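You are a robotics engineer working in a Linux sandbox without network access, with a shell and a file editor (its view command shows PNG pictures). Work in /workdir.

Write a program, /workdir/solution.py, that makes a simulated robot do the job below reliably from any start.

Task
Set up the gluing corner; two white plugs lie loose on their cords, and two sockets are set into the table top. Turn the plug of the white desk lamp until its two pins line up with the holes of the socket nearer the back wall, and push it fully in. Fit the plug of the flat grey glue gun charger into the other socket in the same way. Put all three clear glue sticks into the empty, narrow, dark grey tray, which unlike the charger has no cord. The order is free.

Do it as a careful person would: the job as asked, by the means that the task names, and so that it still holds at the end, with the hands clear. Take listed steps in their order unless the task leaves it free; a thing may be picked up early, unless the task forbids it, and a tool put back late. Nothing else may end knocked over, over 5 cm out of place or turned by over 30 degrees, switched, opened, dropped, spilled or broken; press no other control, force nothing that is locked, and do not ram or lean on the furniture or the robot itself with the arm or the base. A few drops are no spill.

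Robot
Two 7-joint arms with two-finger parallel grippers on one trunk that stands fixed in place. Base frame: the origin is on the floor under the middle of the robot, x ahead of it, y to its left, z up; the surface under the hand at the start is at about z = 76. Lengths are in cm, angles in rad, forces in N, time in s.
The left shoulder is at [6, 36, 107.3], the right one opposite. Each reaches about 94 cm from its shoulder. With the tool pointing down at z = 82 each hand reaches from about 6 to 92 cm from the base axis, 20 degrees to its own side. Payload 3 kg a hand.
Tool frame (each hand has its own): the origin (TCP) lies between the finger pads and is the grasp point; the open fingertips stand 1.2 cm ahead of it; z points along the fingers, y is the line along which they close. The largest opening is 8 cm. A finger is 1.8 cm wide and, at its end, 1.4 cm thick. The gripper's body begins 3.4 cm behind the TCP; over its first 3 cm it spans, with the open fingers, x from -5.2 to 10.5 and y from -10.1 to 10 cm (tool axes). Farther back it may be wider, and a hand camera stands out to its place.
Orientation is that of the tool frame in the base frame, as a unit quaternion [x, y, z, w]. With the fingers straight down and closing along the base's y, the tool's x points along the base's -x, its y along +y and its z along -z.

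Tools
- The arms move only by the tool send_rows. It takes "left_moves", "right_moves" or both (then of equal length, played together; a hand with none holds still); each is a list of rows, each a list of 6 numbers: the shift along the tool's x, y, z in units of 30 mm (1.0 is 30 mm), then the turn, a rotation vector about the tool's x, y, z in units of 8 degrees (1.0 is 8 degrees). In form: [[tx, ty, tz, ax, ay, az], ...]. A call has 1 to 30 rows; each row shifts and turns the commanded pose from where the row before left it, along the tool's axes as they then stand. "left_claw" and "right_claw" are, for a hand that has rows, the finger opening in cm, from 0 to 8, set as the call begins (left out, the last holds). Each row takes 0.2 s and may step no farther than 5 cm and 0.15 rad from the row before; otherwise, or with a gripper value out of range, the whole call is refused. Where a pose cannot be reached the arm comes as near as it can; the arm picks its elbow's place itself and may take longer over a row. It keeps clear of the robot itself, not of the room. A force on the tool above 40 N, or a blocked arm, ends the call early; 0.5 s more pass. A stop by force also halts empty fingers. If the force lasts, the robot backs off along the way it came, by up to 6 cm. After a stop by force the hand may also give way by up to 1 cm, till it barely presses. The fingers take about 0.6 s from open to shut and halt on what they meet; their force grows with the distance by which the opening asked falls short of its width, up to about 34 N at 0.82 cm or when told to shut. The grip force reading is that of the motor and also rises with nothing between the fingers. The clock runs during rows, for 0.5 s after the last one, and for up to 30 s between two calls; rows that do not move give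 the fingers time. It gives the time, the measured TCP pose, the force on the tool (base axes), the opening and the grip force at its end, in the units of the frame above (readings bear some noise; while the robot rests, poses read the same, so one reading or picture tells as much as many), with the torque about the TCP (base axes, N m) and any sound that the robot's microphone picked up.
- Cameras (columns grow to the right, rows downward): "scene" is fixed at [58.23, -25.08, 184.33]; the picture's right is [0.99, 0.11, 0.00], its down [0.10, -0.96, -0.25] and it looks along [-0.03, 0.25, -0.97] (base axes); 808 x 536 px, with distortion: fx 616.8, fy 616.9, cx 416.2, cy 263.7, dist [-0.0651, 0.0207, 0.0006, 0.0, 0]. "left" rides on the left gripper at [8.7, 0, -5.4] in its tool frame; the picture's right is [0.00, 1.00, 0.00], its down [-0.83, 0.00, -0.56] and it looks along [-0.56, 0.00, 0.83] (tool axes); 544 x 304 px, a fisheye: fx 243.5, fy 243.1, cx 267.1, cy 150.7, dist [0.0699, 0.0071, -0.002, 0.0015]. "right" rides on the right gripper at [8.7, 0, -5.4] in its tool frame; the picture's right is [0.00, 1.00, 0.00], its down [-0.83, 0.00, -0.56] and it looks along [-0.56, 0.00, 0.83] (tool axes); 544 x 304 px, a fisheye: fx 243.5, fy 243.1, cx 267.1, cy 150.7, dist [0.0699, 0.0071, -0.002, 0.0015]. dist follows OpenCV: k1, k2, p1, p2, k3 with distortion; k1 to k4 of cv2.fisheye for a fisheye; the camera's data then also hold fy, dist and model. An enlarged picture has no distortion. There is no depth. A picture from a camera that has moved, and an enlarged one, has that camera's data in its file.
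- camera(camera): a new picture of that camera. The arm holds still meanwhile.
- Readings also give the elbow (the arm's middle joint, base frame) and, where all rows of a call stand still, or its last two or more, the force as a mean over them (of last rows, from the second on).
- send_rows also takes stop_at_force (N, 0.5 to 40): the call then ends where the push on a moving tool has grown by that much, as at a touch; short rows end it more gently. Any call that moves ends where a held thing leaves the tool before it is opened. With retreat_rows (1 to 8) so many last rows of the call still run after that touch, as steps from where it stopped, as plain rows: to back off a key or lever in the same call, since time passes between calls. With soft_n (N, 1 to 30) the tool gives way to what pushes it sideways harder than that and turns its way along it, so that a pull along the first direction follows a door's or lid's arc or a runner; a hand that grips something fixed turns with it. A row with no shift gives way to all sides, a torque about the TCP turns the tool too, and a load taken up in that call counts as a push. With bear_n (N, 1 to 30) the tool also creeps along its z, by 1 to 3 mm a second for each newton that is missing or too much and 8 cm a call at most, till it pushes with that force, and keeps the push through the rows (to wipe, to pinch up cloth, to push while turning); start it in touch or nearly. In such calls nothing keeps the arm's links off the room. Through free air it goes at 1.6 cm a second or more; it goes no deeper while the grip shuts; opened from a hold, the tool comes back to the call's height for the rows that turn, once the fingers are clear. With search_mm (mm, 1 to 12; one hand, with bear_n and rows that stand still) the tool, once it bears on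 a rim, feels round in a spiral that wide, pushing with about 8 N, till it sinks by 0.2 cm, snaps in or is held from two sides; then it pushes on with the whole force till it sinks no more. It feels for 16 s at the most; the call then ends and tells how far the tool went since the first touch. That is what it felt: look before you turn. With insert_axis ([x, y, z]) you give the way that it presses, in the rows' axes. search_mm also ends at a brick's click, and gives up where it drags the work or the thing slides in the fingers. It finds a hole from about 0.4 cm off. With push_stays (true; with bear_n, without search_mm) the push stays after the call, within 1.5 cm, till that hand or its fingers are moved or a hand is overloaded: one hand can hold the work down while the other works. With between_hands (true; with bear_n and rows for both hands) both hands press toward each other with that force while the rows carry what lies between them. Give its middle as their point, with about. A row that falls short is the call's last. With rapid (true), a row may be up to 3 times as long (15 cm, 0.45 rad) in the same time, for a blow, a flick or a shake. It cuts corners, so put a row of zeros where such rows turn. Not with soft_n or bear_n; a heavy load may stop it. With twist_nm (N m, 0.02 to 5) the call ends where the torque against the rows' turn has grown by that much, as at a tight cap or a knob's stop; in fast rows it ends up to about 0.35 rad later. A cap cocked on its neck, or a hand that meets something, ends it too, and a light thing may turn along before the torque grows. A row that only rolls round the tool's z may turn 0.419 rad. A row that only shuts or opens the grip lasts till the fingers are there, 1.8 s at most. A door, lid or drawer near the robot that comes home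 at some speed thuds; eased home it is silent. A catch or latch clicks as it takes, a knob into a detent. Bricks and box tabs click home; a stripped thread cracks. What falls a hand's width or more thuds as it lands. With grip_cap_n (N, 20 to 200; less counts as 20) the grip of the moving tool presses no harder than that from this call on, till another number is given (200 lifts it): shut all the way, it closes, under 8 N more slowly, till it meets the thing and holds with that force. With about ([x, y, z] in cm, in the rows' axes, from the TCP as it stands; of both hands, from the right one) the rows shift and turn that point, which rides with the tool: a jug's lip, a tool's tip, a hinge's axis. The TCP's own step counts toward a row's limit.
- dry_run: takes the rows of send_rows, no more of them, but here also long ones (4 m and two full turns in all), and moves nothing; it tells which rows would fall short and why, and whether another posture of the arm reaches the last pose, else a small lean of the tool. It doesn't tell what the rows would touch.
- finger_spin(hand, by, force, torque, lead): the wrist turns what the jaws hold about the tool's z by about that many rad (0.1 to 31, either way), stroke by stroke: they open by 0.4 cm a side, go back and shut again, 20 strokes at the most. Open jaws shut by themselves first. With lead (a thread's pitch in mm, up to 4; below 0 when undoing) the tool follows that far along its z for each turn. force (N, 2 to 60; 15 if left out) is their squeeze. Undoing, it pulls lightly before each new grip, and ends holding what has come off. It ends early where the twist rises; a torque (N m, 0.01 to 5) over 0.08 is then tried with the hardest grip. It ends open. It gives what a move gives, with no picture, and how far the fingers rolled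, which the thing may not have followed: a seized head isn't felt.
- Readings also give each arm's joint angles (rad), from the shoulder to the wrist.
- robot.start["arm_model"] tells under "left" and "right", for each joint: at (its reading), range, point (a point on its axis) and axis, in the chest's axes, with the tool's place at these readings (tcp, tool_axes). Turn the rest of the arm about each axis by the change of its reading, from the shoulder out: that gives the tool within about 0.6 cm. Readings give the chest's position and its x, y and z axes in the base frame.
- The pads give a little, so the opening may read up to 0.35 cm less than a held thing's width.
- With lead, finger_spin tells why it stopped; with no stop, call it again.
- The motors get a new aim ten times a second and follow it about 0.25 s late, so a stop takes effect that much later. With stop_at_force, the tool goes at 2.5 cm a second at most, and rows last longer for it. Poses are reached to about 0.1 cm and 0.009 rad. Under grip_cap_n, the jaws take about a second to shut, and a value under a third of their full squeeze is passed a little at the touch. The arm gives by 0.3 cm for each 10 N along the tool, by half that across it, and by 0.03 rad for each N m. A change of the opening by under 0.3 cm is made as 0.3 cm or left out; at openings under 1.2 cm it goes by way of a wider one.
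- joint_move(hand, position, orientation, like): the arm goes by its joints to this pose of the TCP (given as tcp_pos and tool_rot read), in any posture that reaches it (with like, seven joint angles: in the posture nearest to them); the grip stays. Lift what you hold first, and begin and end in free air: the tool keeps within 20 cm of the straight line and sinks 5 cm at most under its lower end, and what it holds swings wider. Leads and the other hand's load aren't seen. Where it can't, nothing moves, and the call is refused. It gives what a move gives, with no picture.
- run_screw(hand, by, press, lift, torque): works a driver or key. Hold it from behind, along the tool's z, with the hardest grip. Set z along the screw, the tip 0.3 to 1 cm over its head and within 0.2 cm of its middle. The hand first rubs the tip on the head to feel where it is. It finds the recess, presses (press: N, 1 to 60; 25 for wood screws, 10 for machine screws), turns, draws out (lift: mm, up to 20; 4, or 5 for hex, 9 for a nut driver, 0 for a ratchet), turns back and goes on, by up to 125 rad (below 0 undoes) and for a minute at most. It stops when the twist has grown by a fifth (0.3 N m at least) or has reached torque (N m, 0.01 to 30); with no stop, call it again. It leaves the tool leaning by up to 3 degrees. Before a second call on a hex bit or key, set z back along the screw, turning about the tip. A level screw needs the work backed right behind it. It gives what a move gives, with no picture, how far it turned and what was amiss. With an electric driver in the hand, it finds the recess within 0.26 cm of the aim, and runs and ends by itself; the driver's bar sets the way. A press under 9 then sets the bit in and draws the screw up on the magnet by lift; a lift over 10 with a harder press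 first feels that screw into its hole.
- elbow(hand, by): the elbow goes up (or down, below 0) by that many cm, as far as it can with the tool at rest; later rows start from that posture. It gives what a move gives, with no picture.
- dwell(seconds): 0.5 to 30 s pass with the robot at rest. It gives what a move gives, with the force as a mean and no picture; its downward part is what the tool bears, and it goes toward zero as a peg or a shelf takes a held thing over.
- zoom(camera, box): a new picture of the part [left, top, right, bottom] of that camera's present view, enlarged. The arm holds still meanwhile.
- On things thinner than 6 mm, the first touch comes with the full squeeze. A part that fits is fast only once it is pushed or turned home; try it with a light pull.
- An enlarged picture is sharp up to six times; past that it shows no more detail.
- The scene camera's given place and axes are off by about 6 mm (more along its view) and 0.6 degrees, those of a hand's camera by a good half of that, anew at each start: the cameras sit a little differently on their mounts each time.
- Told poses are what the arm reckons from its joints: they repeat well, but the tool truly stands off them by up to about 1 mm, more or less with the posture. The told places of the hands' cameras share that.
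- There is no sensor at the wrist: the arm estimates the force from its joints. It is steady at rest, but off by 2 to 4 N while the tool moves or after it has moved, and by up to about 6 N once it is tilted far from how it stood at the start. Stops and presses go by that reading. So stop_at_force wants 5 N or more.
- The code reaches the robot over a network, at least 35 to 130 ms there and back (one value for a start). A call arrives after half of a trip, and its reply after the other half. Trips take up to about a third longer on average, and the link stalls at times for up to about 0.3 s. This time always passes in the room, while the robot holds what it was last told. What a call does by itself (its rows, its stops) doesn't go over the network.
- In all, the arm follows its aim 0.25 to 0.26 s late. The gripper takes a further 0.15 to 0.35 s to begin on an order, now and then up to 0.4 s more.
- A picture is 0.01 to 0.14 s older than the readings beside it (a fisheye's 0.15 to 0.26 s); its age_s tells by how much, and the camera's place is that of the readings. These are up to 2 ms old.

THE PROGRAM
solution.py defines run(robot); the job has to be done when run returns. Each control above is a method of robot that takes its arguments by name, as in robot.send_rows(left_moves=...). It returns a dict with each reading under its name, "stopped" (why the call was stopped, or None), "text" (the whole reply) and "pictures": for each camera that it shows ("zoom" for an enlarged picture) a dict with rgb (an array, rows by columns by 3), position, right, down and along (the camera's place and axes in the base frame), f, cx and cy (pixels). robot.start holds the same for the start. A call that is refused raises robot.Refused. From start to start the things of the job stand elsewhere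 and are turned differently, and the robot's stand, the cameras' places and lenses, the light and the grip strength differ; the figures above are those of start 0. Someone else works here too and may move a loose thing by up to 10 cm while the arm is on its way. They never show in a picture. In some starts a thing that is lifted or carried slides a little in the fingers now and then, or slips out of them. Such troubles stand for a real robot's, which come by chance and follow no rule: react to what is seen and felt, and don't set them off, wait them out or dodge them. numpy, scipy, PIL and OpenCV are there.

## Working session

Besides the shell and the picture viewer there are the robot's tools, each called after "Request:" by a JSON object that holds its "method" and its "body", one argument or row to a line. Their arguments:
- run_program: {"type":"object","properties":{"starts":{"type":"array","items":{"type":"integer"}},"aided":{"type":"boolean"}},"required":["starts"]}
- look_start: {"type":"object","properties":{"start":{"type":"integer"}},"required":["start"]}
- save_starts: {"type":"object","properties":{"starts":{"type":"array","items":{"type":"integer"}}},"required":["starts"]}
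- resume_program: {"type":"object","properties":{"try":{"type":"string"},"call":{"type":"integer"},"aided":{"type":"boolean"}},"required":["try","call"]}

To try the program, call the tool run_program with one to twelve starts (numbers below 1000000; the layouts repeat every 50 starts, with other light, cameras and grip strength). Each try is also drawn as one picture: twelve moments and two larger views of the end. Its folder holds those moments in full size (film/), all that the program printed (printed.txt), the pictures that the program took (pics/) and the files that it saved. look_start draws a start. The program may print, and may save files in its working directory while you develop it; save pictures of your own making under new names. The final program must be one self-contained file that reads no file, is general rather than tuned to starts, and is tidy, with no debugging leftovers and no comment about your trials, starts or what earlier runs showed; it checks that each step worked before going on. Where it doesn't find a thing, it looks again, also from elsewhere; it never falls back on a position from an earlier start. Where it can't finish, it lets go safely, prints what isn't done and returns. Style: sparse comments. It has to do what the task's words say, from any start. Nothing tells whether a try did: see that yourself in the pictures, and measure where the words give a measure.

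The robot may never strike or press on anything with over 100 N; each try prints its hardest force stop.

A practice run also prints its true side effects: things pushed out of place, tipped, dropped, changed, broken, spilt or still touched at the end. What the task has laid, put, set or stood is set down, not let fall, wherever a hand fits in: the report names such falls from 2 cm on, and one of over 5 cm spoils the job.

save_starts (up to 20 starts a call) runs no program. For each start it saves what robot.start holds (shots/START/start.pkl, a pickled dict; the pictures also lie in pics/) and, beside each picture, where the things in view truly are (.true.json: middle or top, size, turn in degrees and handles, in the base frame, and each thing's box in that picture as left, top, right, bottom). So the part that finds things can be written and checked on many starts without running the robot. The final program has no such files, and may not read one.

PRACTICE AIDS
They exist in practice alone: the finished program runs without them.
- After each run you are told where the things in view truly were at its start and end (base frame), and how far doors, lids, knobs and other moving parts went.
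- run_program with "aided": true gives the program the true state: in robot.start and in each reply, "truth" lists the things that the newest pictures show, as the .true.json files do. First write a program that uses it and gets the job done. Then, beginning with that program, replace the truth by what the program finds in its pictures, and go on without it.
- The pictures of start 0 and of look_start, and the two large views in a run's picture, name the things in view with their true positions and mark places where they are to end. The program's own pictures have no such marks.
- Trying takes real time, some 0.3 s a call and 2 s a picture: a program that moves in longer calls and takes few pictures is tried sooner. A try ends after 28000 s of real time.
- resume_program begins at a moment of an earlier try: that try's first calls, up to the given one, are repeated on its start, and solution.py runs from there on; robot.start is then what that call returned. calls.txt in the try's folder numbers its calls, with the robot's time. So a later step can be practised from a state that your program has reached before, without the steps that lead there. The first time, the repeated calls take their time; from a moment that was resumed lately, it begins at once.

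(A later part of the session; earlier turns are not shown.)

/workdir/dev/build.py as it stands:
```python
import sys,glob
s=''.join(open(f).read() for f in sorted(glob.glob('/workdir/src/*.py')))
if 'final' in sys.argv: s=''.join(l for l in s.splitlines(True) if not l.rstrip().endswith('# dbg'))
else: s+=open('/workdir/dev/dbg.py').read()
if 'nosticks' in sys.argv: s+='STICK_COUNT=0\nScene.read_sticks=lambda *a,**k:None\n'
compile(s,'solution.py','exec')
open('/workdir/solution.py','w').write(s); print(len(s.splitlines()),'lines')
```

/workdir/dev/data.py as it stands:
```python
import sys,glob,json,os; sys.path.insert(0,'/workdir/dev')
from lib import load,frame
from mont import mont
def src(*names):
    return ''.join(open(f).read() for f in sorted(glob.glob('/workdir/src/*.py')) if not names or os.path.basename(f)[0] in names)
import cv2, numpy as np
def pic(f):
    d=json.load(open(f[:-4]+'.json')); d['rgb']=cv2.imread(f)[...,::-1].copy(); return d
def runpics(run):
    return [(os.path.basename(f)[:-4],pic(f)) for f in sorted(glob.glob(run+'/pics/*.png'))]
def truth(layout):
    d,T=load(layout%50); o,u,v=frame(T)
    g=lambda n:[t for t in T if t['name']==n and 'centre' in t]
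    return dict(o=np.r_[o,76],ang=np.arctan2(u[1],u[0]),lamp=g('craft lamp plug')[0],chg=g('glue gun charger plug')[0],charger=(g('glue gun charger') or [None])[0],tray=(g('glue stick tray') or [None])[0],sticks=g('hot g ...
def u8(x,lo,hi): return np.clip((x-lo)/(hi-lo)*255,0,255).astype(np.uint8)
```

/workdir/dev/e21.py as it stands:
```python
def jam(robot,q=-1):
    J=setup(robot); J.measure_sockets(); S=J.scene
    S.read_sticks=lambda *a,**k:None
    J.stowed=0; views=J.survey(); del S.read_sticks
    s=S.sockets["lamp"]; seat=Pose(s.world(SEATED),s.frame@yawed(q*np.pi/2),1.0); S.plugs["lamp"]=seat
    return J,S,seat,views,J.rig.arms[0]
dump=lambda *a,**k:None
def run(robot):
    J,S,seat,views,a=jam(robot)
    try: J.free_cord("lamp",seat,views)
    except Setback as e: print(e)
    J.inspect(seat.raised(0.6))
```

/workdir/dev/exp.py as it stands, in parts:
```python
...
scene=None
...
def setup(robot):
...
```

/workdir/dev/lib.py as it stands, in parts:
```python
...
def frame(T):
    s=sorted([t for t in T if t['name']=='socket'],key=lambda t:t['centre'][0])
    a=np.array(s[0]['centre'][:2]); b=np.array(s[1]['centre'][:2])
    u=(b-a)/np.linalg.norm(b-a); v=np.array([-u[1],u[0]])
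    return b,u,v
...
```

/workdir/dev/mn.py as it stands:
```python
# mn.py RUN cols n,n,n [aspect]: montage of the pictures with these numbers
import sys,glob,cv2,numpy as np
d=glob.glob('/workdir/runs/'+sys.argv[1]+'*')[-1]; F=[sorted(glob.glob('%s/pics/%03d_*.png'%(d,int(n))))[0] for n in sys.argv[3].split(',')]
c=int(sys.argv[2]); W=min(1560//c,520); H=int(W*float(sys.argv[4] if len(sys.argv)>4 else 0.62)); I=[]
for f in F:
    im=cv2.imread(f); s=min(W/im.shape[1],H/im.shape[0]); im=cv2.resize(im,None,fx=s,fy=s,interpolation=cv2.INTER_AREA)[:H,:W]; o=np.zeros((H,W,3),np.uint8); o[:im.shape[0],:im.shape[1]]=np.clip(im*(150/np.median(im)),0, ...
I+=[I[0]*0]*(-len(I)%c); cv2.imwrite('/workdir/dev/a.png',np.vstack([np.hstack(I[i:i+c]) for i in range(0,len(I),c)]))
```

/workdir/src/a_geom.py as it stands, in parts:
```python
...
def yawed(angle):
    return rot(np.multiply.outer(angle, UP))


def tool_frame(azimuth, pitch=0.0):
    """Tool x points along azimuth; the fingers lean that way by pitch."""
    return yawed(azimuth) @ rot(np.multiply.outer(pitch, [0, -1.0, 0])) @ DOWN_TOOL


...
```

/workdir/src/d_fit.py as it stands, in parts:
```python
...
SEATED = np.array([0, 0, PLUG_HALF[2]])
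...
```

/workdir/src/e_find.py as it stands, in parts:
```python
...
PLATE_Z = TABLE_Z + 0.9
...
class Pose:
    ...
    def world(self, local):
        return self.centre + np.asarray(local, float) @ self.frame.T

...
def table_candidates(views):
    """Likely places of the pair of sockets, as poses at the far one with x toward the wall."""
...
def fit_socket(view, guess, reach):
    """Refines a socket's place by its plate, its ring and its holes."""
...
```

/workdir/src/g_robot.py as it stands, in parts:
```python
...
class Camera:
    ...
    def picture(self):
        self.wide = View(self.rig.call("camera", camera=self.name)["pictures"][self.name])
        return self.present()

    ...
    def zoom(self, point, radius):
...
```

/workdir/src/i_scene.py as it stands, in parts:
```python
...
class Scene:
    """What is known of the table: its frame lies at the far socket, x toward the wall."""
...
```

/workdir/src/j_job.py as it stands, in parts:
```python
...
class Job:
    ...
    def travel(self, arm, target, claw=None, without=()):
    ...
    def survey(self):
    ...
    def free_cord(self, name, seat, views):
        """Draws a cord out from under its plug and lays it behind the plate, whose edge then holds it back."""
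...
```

Request:
{"method": "resume_program", "body": {
  "try": "080_start720",
  "call": 154,
  "aided": true
}}

```text
start 720: the program crashed; ended at 311 s after 19 calls; force stops 0; side effects: none; picture: runs/084_start720/film.png
truly, at the start (base frame, cm): glue gun charger plug middle [74.7, -17.0, 78.1], turned 30.0 degrees; socket middle [75.2, -24.3, 75.8], turned -89.0 degrees; craft lamp plug middle [86.9, -20.7, 78.1], turned -155.0 degrees; socket middle [94.7, -23.9, 75.8], turned -89.0 degrees; hot glue stick middle [35.9, 9.2, 76.3], turned -68.0 degrees; glue stick tray top [43.8, -4.8, 76.2], turned -14.0 degrees; hot glue stick middle [40.5, -28.1, 76.3], turned 17.0 degrees; hot glue stick middle [43.8, 8.1, 76.3], turned 93.0 degrees; lamp arm middle [85.0, 22.6, 117.2], turned to -60.0 degrees (shut -60.0, open 60.0); silicone glue mat middle [58.0, 17.9, 76.1], turned -86.0 degrees; glue stick tray middle [43.8, -4.8, 76.9], turned -14.0 degrees; plain butterfly candle holder middle [87.2, 21.0, 81.4], turned -97.0 degrees; lamp key middle [86.4, 0.9, 78.0], slid to -0.0 (shut 0.0, open 0.2); craft lamp middle [91.2, 1.1, 95.9], turned -89.0 degrees; glue gun charger cord middle [82.1, -20.2, 77.7]; polishing cloth middle [73.7, -60.5, 88.3], its own corners [[60.6, -47.7, 88.3], [60.8, -72.7, 88.3], [86.0, -72.8, 88.3], [85.8, -47.9, 88.4]], 100% lying open
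truly, at the end (base frame, cm): glue gun charger plug middle [75.2, -24.3, 77.2], turned 91.0 degrees; socket middle [75.2, -24.3, 75.8], turned -89.0 degrees; craft lamp plug middle [94.8, -23.9, 77.9], turned -89.0 degrees; socket middle [94.7, -23.9, 75.8], turned -89.0 degrees; hot glue stick middle [44.6, -2.4, 76.6], turned -15.0 degrees; glue stick tray top [43.9, -4.4, 76.2], turned -13.0 degrees; hot glue stick middle [43.8, -4.6, 76.6], turned -16.0 degrees; hot glue stick middle [43.5, -5.6, 76.6], turned 164.0 degrees; glue gun switch middle [36.7, 42.4, 89.1], slid to 0.0 (shut 0.0, open 0.7); cordless glue gun middle [36.8, 38.6, 82.4], turned -89.0 degrees; tweezers middle [52.9, 70.2, 76.5], turned 8.0 degrees; tweezers leg middle [52.2, 70.6, 76.4], turned to -0.0 degrees (shut 0.0, open 4.0); wax gem picker middle [54.0, 73.7, 76.3], turned -3.0 degrees; jewelled butterfly candle holder middle [58.4, 52.6, 77.8], turned 155.0 degrees; large rhinestone sheet middle [56.8, 62.3, 76.0], turned -71.0 degrees; spare rhinestone sheet middle [53.9, 81.7, 76.0], turned -85.0 degrees
truly, parts that move: lamp arm turns from -60 (shut) to 60 (open) degrees: -60 at the start, -60 to -60 on the way, -60 at the end; lamp key slides from 0 (shut) to 2 (open) mm: -0 at the start, -0 to -0 on the way, -0 at the end; spray paint button slides from 0 (shut) to 2 (open) mm: -0 at the start, -0 to -0 on the way, -0 at the end; glue gun switch slides from 0 (shut) to 7 (open) mm: 0 at the start, 0 to 0 on the way, 0 at the end; tweezers leg turns from 0 (shut) to 4 (open) degrees: -0 at the start, -0 to -0 on the way, -0 at the end
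Traceback (most recent call last):
  File "solution.py", line 2904, in run
    J,S,seat,views,a=jam(robot)
                     ~~~^^^^^^^
  File "solution.py", line 2897, in jam
    J=setup(robot); J.measure_sockets(); S=J.scene
  File "solution.py", line 2881, in setup
    else: J.find_table()
          ~~~~~~~~~~~~^^
  File "solution.py", line 2129, in find_table
    raise Setback("the sockets cannot be seen")
<run_path>.Setback: the sockets cannot be seen
```

```bash
cd /workdir; tail -22 runs/084*/log.txt | cut -c1-170; ls runs/084*/pics/*.png | tail -6
```

```text
[2 0s] table 0.79 0.32 0.33
[6 300s] table 0.79 0.32 0.33
[7 300s] table 0.50 0.10 0.19
[11 305s] table 0.79 0.32 0.33
[12 305s] table 0.49 0.24 0.05
[13 305s] table 0.46 0.19 0.12
runs/084_start720/pics/192_zoom.png
runs/084_start720/pics/193_zoom.png
runs/084_start720/pics/196_scene.png
runs/084_start720/pics/197_zoom.png
runs/084_start720/pics/198_zoom.png
runs/084_start720/pics/199_zoom.png
```

```bash
cd /workdir; cat > dev/e21h.py <<'EOF'
def jam(robot,q=-1,o=(94.7,-23.9),ang=1.2):
    def ft(J):
        c=J.rig.overhead; g=table_candidates([c.picture()])[0]; J.scene=Scene(Pose([*o,PLATE_Z],yawed(np.radians(ang))))
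        g=fit_socket(c.zoom(g.centre,8),g,1.2); c.shift=c.wide.axes@(J.scene.table.centre-g.centre)
    Job.find_table=ft
    J=setup(robot); S=J.scene
    Scene.read_sticks=lambda *a,**k:None
    J.stowed=0; views=J.survey()
    s=S.sockets["lamp"]; seat=Pose(s.world(SEATED),s.frame@yawed(q*np.pi/2),1.0); S.plugs["lamp"]=seat
    return J,S,seat,views,J.rig.arms[0]
EOF
cat dev/e21h.py - > dev/e21.py <<'EOF'
def run(robot):
    J,S,seat,views,a=jam(robot)
    J.travel(a,Pose(seat.centre+[-12,4,7],tool_frame(np.pi-0.3,0.5)),6.0); a.camera.zoom(seat.centre,5)
    try: J.free_cord("lamp",seat,views)
    except Setback as e: print(e)
    a.camera.zoom(seat.centre,5)
EOF
python3 dev/exp.py dev/e21.py
```

```text
(no output)
```

Request:
{"method": "resume_program", "body": {
  "try": "080_start720",
  "call": 154,
  "aided": true
}}

```text
start 720: the program crashed; ended at 299 s after 13 calls; force stops 0; side effects: none; picture: runs/085_start720/film.png
truly, at the start (base frame, cm): glue gun charger plug middle [74.7, -17.0, 78.1], turned 30.0 degrees; socket middle [75.2, -24.3, 75.8], turned -89.0 degrees; craft lamp plug middle [86.9, -20.7, 78.1], turned -155.0 degrees; socket middle [94.7, -23.9, 75.8], turned -89.0 degrees; hot glue stick middle [35.9, 9.2, 76.3], turned -68.0 degrees; glue stick tray top [43.8, -4.8, 76.2], turned -14.0 degrees; hot glue stick middle [40.5, -28.1, 76.3], turned 17.0 degrees; hot glue stick middle [43.8, 8.1, 76.3], turned 93.0 degrees; lamp arm middle [85.0, 22.6, 117.2], turned to -60.0 degrees (shut -60.0, open 60.0); silicone glue mat middle [58.0, 17.9, 76.1], turned -86.0 degrees; glue stick tray middle [43.8, -4.8, 76.9], turned -14.0 degrees; plain butterfly candle holder middle [87.2, 21.0, 81.4],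 turned -97.0 degrees; lamp key middle [86.4, 0.9, 78.0], slid to -0.0 (shut 0.0, open 0.2); craft lamp middle [91.2, 1.1, 95.9], turned -89.0 degrees; glue gun charger cord middle [82.1, -20.2, 77.7]; polishing cloth middle [73.7, -60.5, 88.3], its own corners [[60.6, -47.7, 88.3], [60.8, -72.7, 88.3], [86.0, -72.8, 88.3], [85.8, -47.9, 88.4]], 100% lying open
truly, at the end (base frame, cm): glue gun charger plug middle [75.2, -24.3, 77.2], turned 91.0 degrees; socket middle [75.2, -24.3, 75.8], turned -89.0 degrees; craft lamp plug middle [94.8, -23.9, 77.9], turned -89.0 degrees; socket middle [94.7, -23.9, 75.8], turned -89.0 degrees; hot glue stick middle [44.6, -2.4, 76.6], turned -15.0 degrees; glue stick tray top [43.9, -4.4, 76.2], turned -13.0 degrees; hot glue stick middle [43.8, -4.6, 76.6], turned -16.0 degrees; hot glue stick middle [43.5, -5.6, 76.6], turned 164.0 degrees; glue gun switch middle [36.7, 42.4, 89.1], slid to 0.0 (shut 0.0, open 0.7); cordless glue gun middle [36.8, 38.6, 82.4], turned -89.0 degrees; jewelled butterfly candle holder middle [58.4, 52.6, 77.8], turned 155.0 degrees; large rhinestone sheet middle [56.8, 62.3, 76.0], turned -71.0 degrees; tweezers middle [52.9, 70.2, 76.5], turned 8.0 degrees; tweezers leg middle [52.2, 70.6, 76.4], turned to -0.0 degrees (shut 0.0, open 4.0); polishing cloth middle [73.7, -60.5, 88.3], its own corners [[60.6, -47.7, 88.3], [60.8, -72.7, 88.3], [86.0, -72.8, 88.3], [85.8, -47.9, 88.4]], 100% lying open; wax gem picker middle [54.0, 73.7, 76.3], turned -3.0 degrees
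truly, parts that move: lamp arm turns from -60 (shut) to 60 (open) degrees: -60 at the start, -60 to -60 on the way, -60 at the end; lamp key slides from 0 (shut) to 2 (open) mm: -0 at the start, -0 to -0 on the way, -0 at the end; glue gun switch slides from 0 (shut) to 7 (open) mm: 0 at the start, 0 to 0 on the way, 0 at the end; tweezers leg turns from 0 (shut) to 4 (open) degrees: -0 at the start, -0 to -0 on the way, -0 at the end
Traceback (most recent call last):
  File "solution.py", line 2908, in run
    J.travel(a,Pose(seat.centre+[-12,4,7],tool_frame(np.pi-0.3,0.5)),6.0); a.camera.zoom(seat.centre,5)
    ~~~~~~~~^^^^^^^^^^^^^^^^^^^^^^^^^^^^^^^^^^^^^^^^^^^^^^^^^^^^^^^^^^^^^
  File "solution.py", line 2078, in travel
    raise Setback("there is no clear way for the arm")
<run_path>.Setback: there is no clear way for the arm
```

```bash
cd /workdir; tail -14 runs/085*/log.txt | cut -c1-170; L=$(ls runs/085*/pics/*.png | tail -6 | xargs -n1 basename | cut -c1-3 | tr '\n' ',' | sed 's/,$//'); python3 dev/mn.py 085 3 $L 0.8
```

```text
[9 0s] lamps (((-3.60 25.20 -0.90) -178 0.88) ((-2.40 -40.80 11.10) 116 0.41))
[9 0s] boxes (1.91 0.48 1.29 1.22) (1.12 1.65 0.71 0.69)
[9 0s] plugs (((-20.00 -0.00) 0.91 -12.20 0.70 24.00 18.50) ((-0.00 0.00) 0.84 -13.10 -10.00 21.00 18.50))
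[9 0s]       TRUTH glue gun charger plug err [-0.00 -0.10 0.03] z 77.20 yaw err 0.34 tilt 0.00 true 0
[9 0s]       TRUTH craft lamp plug err [-0.84 0.17 1.07] z 77.90 yaw err -1.28 tilt 17.19 true 2
[9 0s] travel right [82.70 -19.90 85.10] 58.11
```

View /workdir/dev/a.png

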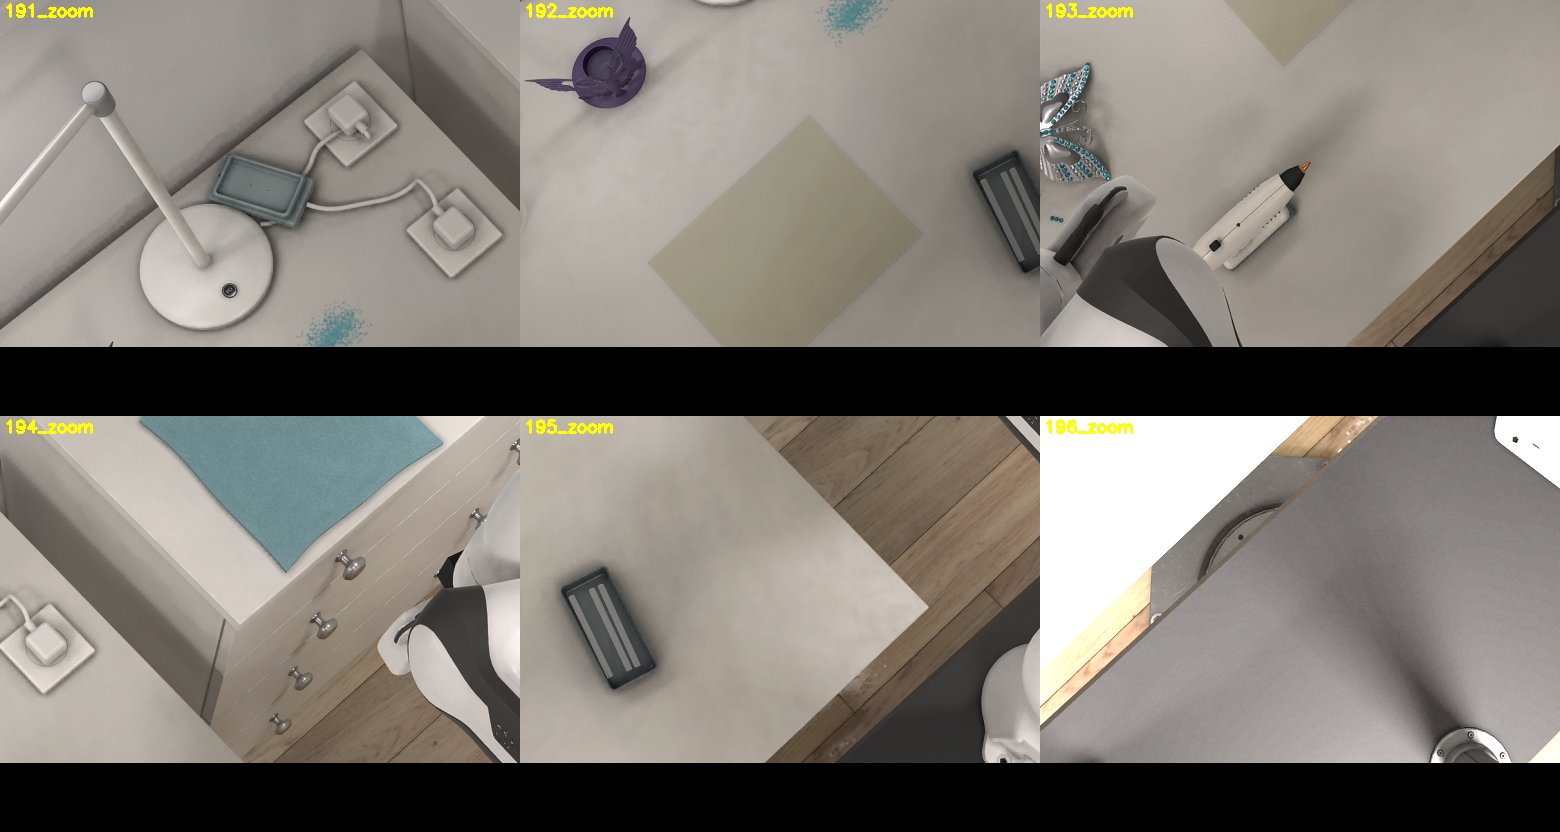

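```bash
cd /workdir; sed -i 's/^    J.travel(a,Pose(seat.centre+\[-12.*/    J.inspect(seat.raised(0.6))/' dev/e21.py; python3 dev/exp.py dev/e21.py; grep -n -A8 "def tool_frame" src/*.py | cut -d- -f3-
```

```text
src/a_geom.py:69:def tool_frame(azimuth, pitch=0.0):
    """Tool x points along azimuth; the fingers lean that way by pitch."""
    return yawed(azimuth) @ rot(np.multiply.outer(pitch, [0, -1.0, 0])) @ DOWN_TOOL


def swing_twist(R):
    """Splits a tool frame into its lean (a level rotation vector) and its azimuth."""
    z = R[..., 2]
    swing = unit(np.cross(-UP, z)) * np.arccos(np.clip(-z[..., 2], -1, 1))[..., None]
```

Request:
{"method": "resume_program", "body": {
  "try": "080_start720",
  "call": 154,
  "aided": true
}}

```text
start 720: the program ran to its end; ended at 331 s after 17 calls; force stops 0; side effects: none; picture: runs/086_start720/film.png
truly, at the start (base frame, cm): glue gun charger plug middle [74.7, -17.0, 78.1], turned 30.0 degrees; socket middle [75.2, -24.3, 75.8], turned -89.0 degrees; craft lamp plug middle [86.9, -20.7, 78.1], turned -155.0 degrees; socket middle [94.7, -23.9, 75.8], turned -89.0 degrees; hot glue stick middle [35.9, 9.2, 76.3], turned -68.0 degrees; glue stick tray top [43.8, -4.8, 76.2], turned -14.0 degrees; hot glue stick middle [40.5, -28.1, 76.3], turned 17.0 degrees; hot glue stick middle [43.8, 8.1, 76.3], turned 93.0 degrees; lamp arm middle [85.0, 22.6, 117.2], turned to -60.0 degrees (shut -60.0, open 60.0); silicone glue mat middle [58.0, 17.9, 76.1], turned -86.0 degrees; glue stick tray middle [43.8, -4.8, 76.9], turned -14.0 degrees; plain butterfly candle holder middle [87.2, 21.0, 81.4], turned -97.0 degrees; lamp key middle [86.4, 0.9, 78.0], slid to -0.0 (shut 0.0, open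 0.2); craft lamp middle [91.2, 1.1, 95.9], turned -89.0 degrees; glue gun charger cord middle [82.1, -20.2, 77.7]; polishing cloth middle [73.7, -60.5, 88.3], its own corners [[60.6, -47.7, 88.3], [60.8, -72.7, 88.3], [86.0, -72.8, 88.3], [85.8, -47.9, 88.4]], 100% lying open
truly, at the end (base frame, cm): glue gun charger plug middle [75.2, -24.3, 77.2], turned 91.0 degrees; socket middle [75.2, -24.3, 75.8], turned -89.0 degrees; craft lamp plug middle [94.8, -23.9, 77.9], turned -89.0 degrees; socket middle [94.7, -23.9, 75.8], turned -89.0 degrees; hot glue stick middle [44.6, -2.4, 76.6], turned -15.0 degrees; glue stick tray top [43.9, -4.4, 76.2], turned -13.0 degrees; hot glue stick middle [43.8, -4.6, 76.6], turned -16.0 degrees; hot glue stick middle [43.5, -5.6, 76.6], turned 164.0 degrees; glue gun charger cord middle [84.1, -20.3, 77.4]; glue gun switch middle [36.7, 42.4, 89.1], slid to 0.0 (shut 0.0, open 0.7); craft lamp cord middle [92.6, -17.1, 77.1]; cordless glue gun middle [36.8, 38.6, 82.4], turned -89.0 degrees; silver spray paint middle [93.7, -46.9, 95.8], turned -89.0 degrees; glue gun charger middle [94.6, -9.9, 77.5], turned -150.0 degrees; spray paint button middle [93.7, -46.9, 104.4], slid to -0.0 (shut 0.0, open 0.2); lamp key middle [86.4, 0.9, 78.0], slid to -0.0 (shut 0.0, open 0.2)
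truly, parts that move: lamp arm turns from -60 (shut) to 60 (open) degrees: -60 at the start, -60 to -60 on the way, -60 at the end; lamp key slides from 0 (shut) to 2 (open) mm: -0 at the start, -0 to -0 on the way, -0 at the end; glue gun switch slides from 0 (shut) to 7 (open) mm: 0 at the start, 0 to 0 on the way, 0 at the end; tweezers leg turns from 0 (shut) to 4 (open) degrees: -0 at the start, -0 to -0 on the way, -0 at the end; spray paint button slides from 0 (shut) to 2 (open) mm: -0 at the start, -0 to -0 on the way, -0 at the end
the cord cannot be reached
```

```bash
cd /workdir; tail -14 runs/086*/log.txt | cut -c1-170; L=$(ls runs/086*/pics/*.png | tail -6 | xargs -n1 basename | cut -c1-3 | tr '\n' ',' | sed 's/,$//'); python3 dev/mn.py 086 3 $L 0.7
```

```text
[9 0s] lamps (((-3.60 25.20 -0.90) -178 0.88) ((-2.40 -40.80 11.10) 116 0.41))
[9 0s] boxes (1.91 0.48 1.29 1.22) (1.12 1.65 0.71 0.69)
[9 0s] plugs (((-20.00 -0.00) 0.91 -12.20 0.70 24.00 18.50) ((-0.00 0.00) 0.84 -13.00 -10.00 21.00 17.50))
[9 0s]       TRUTH glue gun charger plug err [-0.00 -0.10 0.03] z 77.20 yaw err 0.34 tilt 0.00 true 0
[9 0s]       TRUTH craft lamp plug err [-0.84 0.17 1.07] z 77.90 yaw err -1.28 tilt 17.19 true 2
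[9 0s] travel right [78.33 -26.14 90.70] 0.40
[11 325s] calibrate right [0.16 -0.02 0.24] [-0.14 -0.03 -0.03] 0.72
[12 325s] plug seen [0.11 -0.08 0.17] 0.41 0.00
[12 325s]       TRUTH craft lamp plug err [0.01 -0.08 0.02] z 77.90 yaw err -0.23 tilt 0.00 true 2
[12 325s] strand [[-2.54 0.10] [-4.04 0.10] [-5.52 -0.10] [-6.89 -0.67]]
```

View /workdir/dev/a.png

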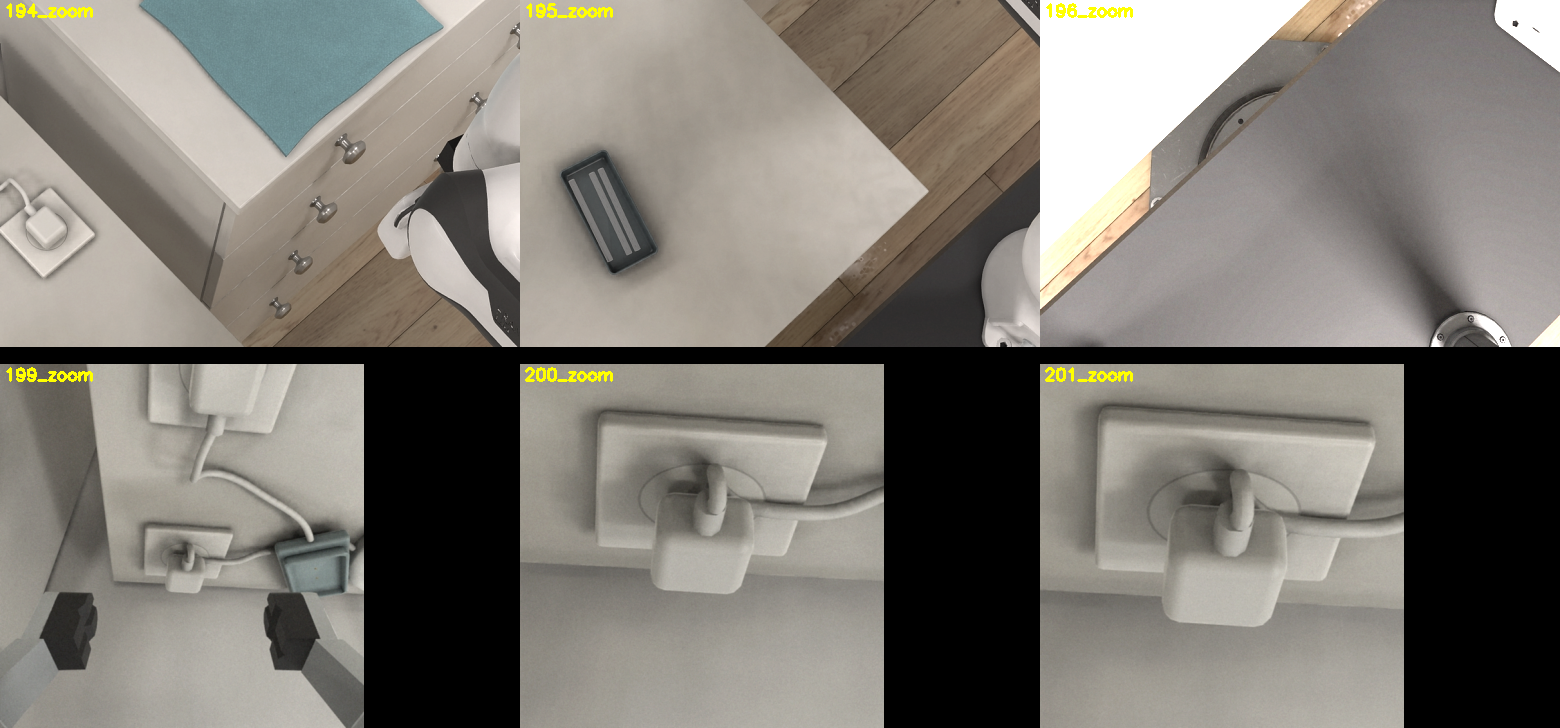

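```bash
cd /workdir && ls && python3 dev/build.py final && wc -l solution.py && awk 'length>120' solution.py | head && python3 -c "import ast;ast.parse(open('solution.py').read())" && wc -l src/*.py
```

```text
dev
pics
runs
shots
solution.py
src
start0
2733 lines
2733 solution.py
    89 src/a_geom.py
    97 src/b_kin.py
   117 src/c_cam.py
   171 src/d_fit.py
   450 src/e_find.py
   144 src/f_cord.py
   214 src/g_robot.py
   319 src/h_plan.py
   393 src/i_scene.py
   806 src/j_job.py
  2800 total
```

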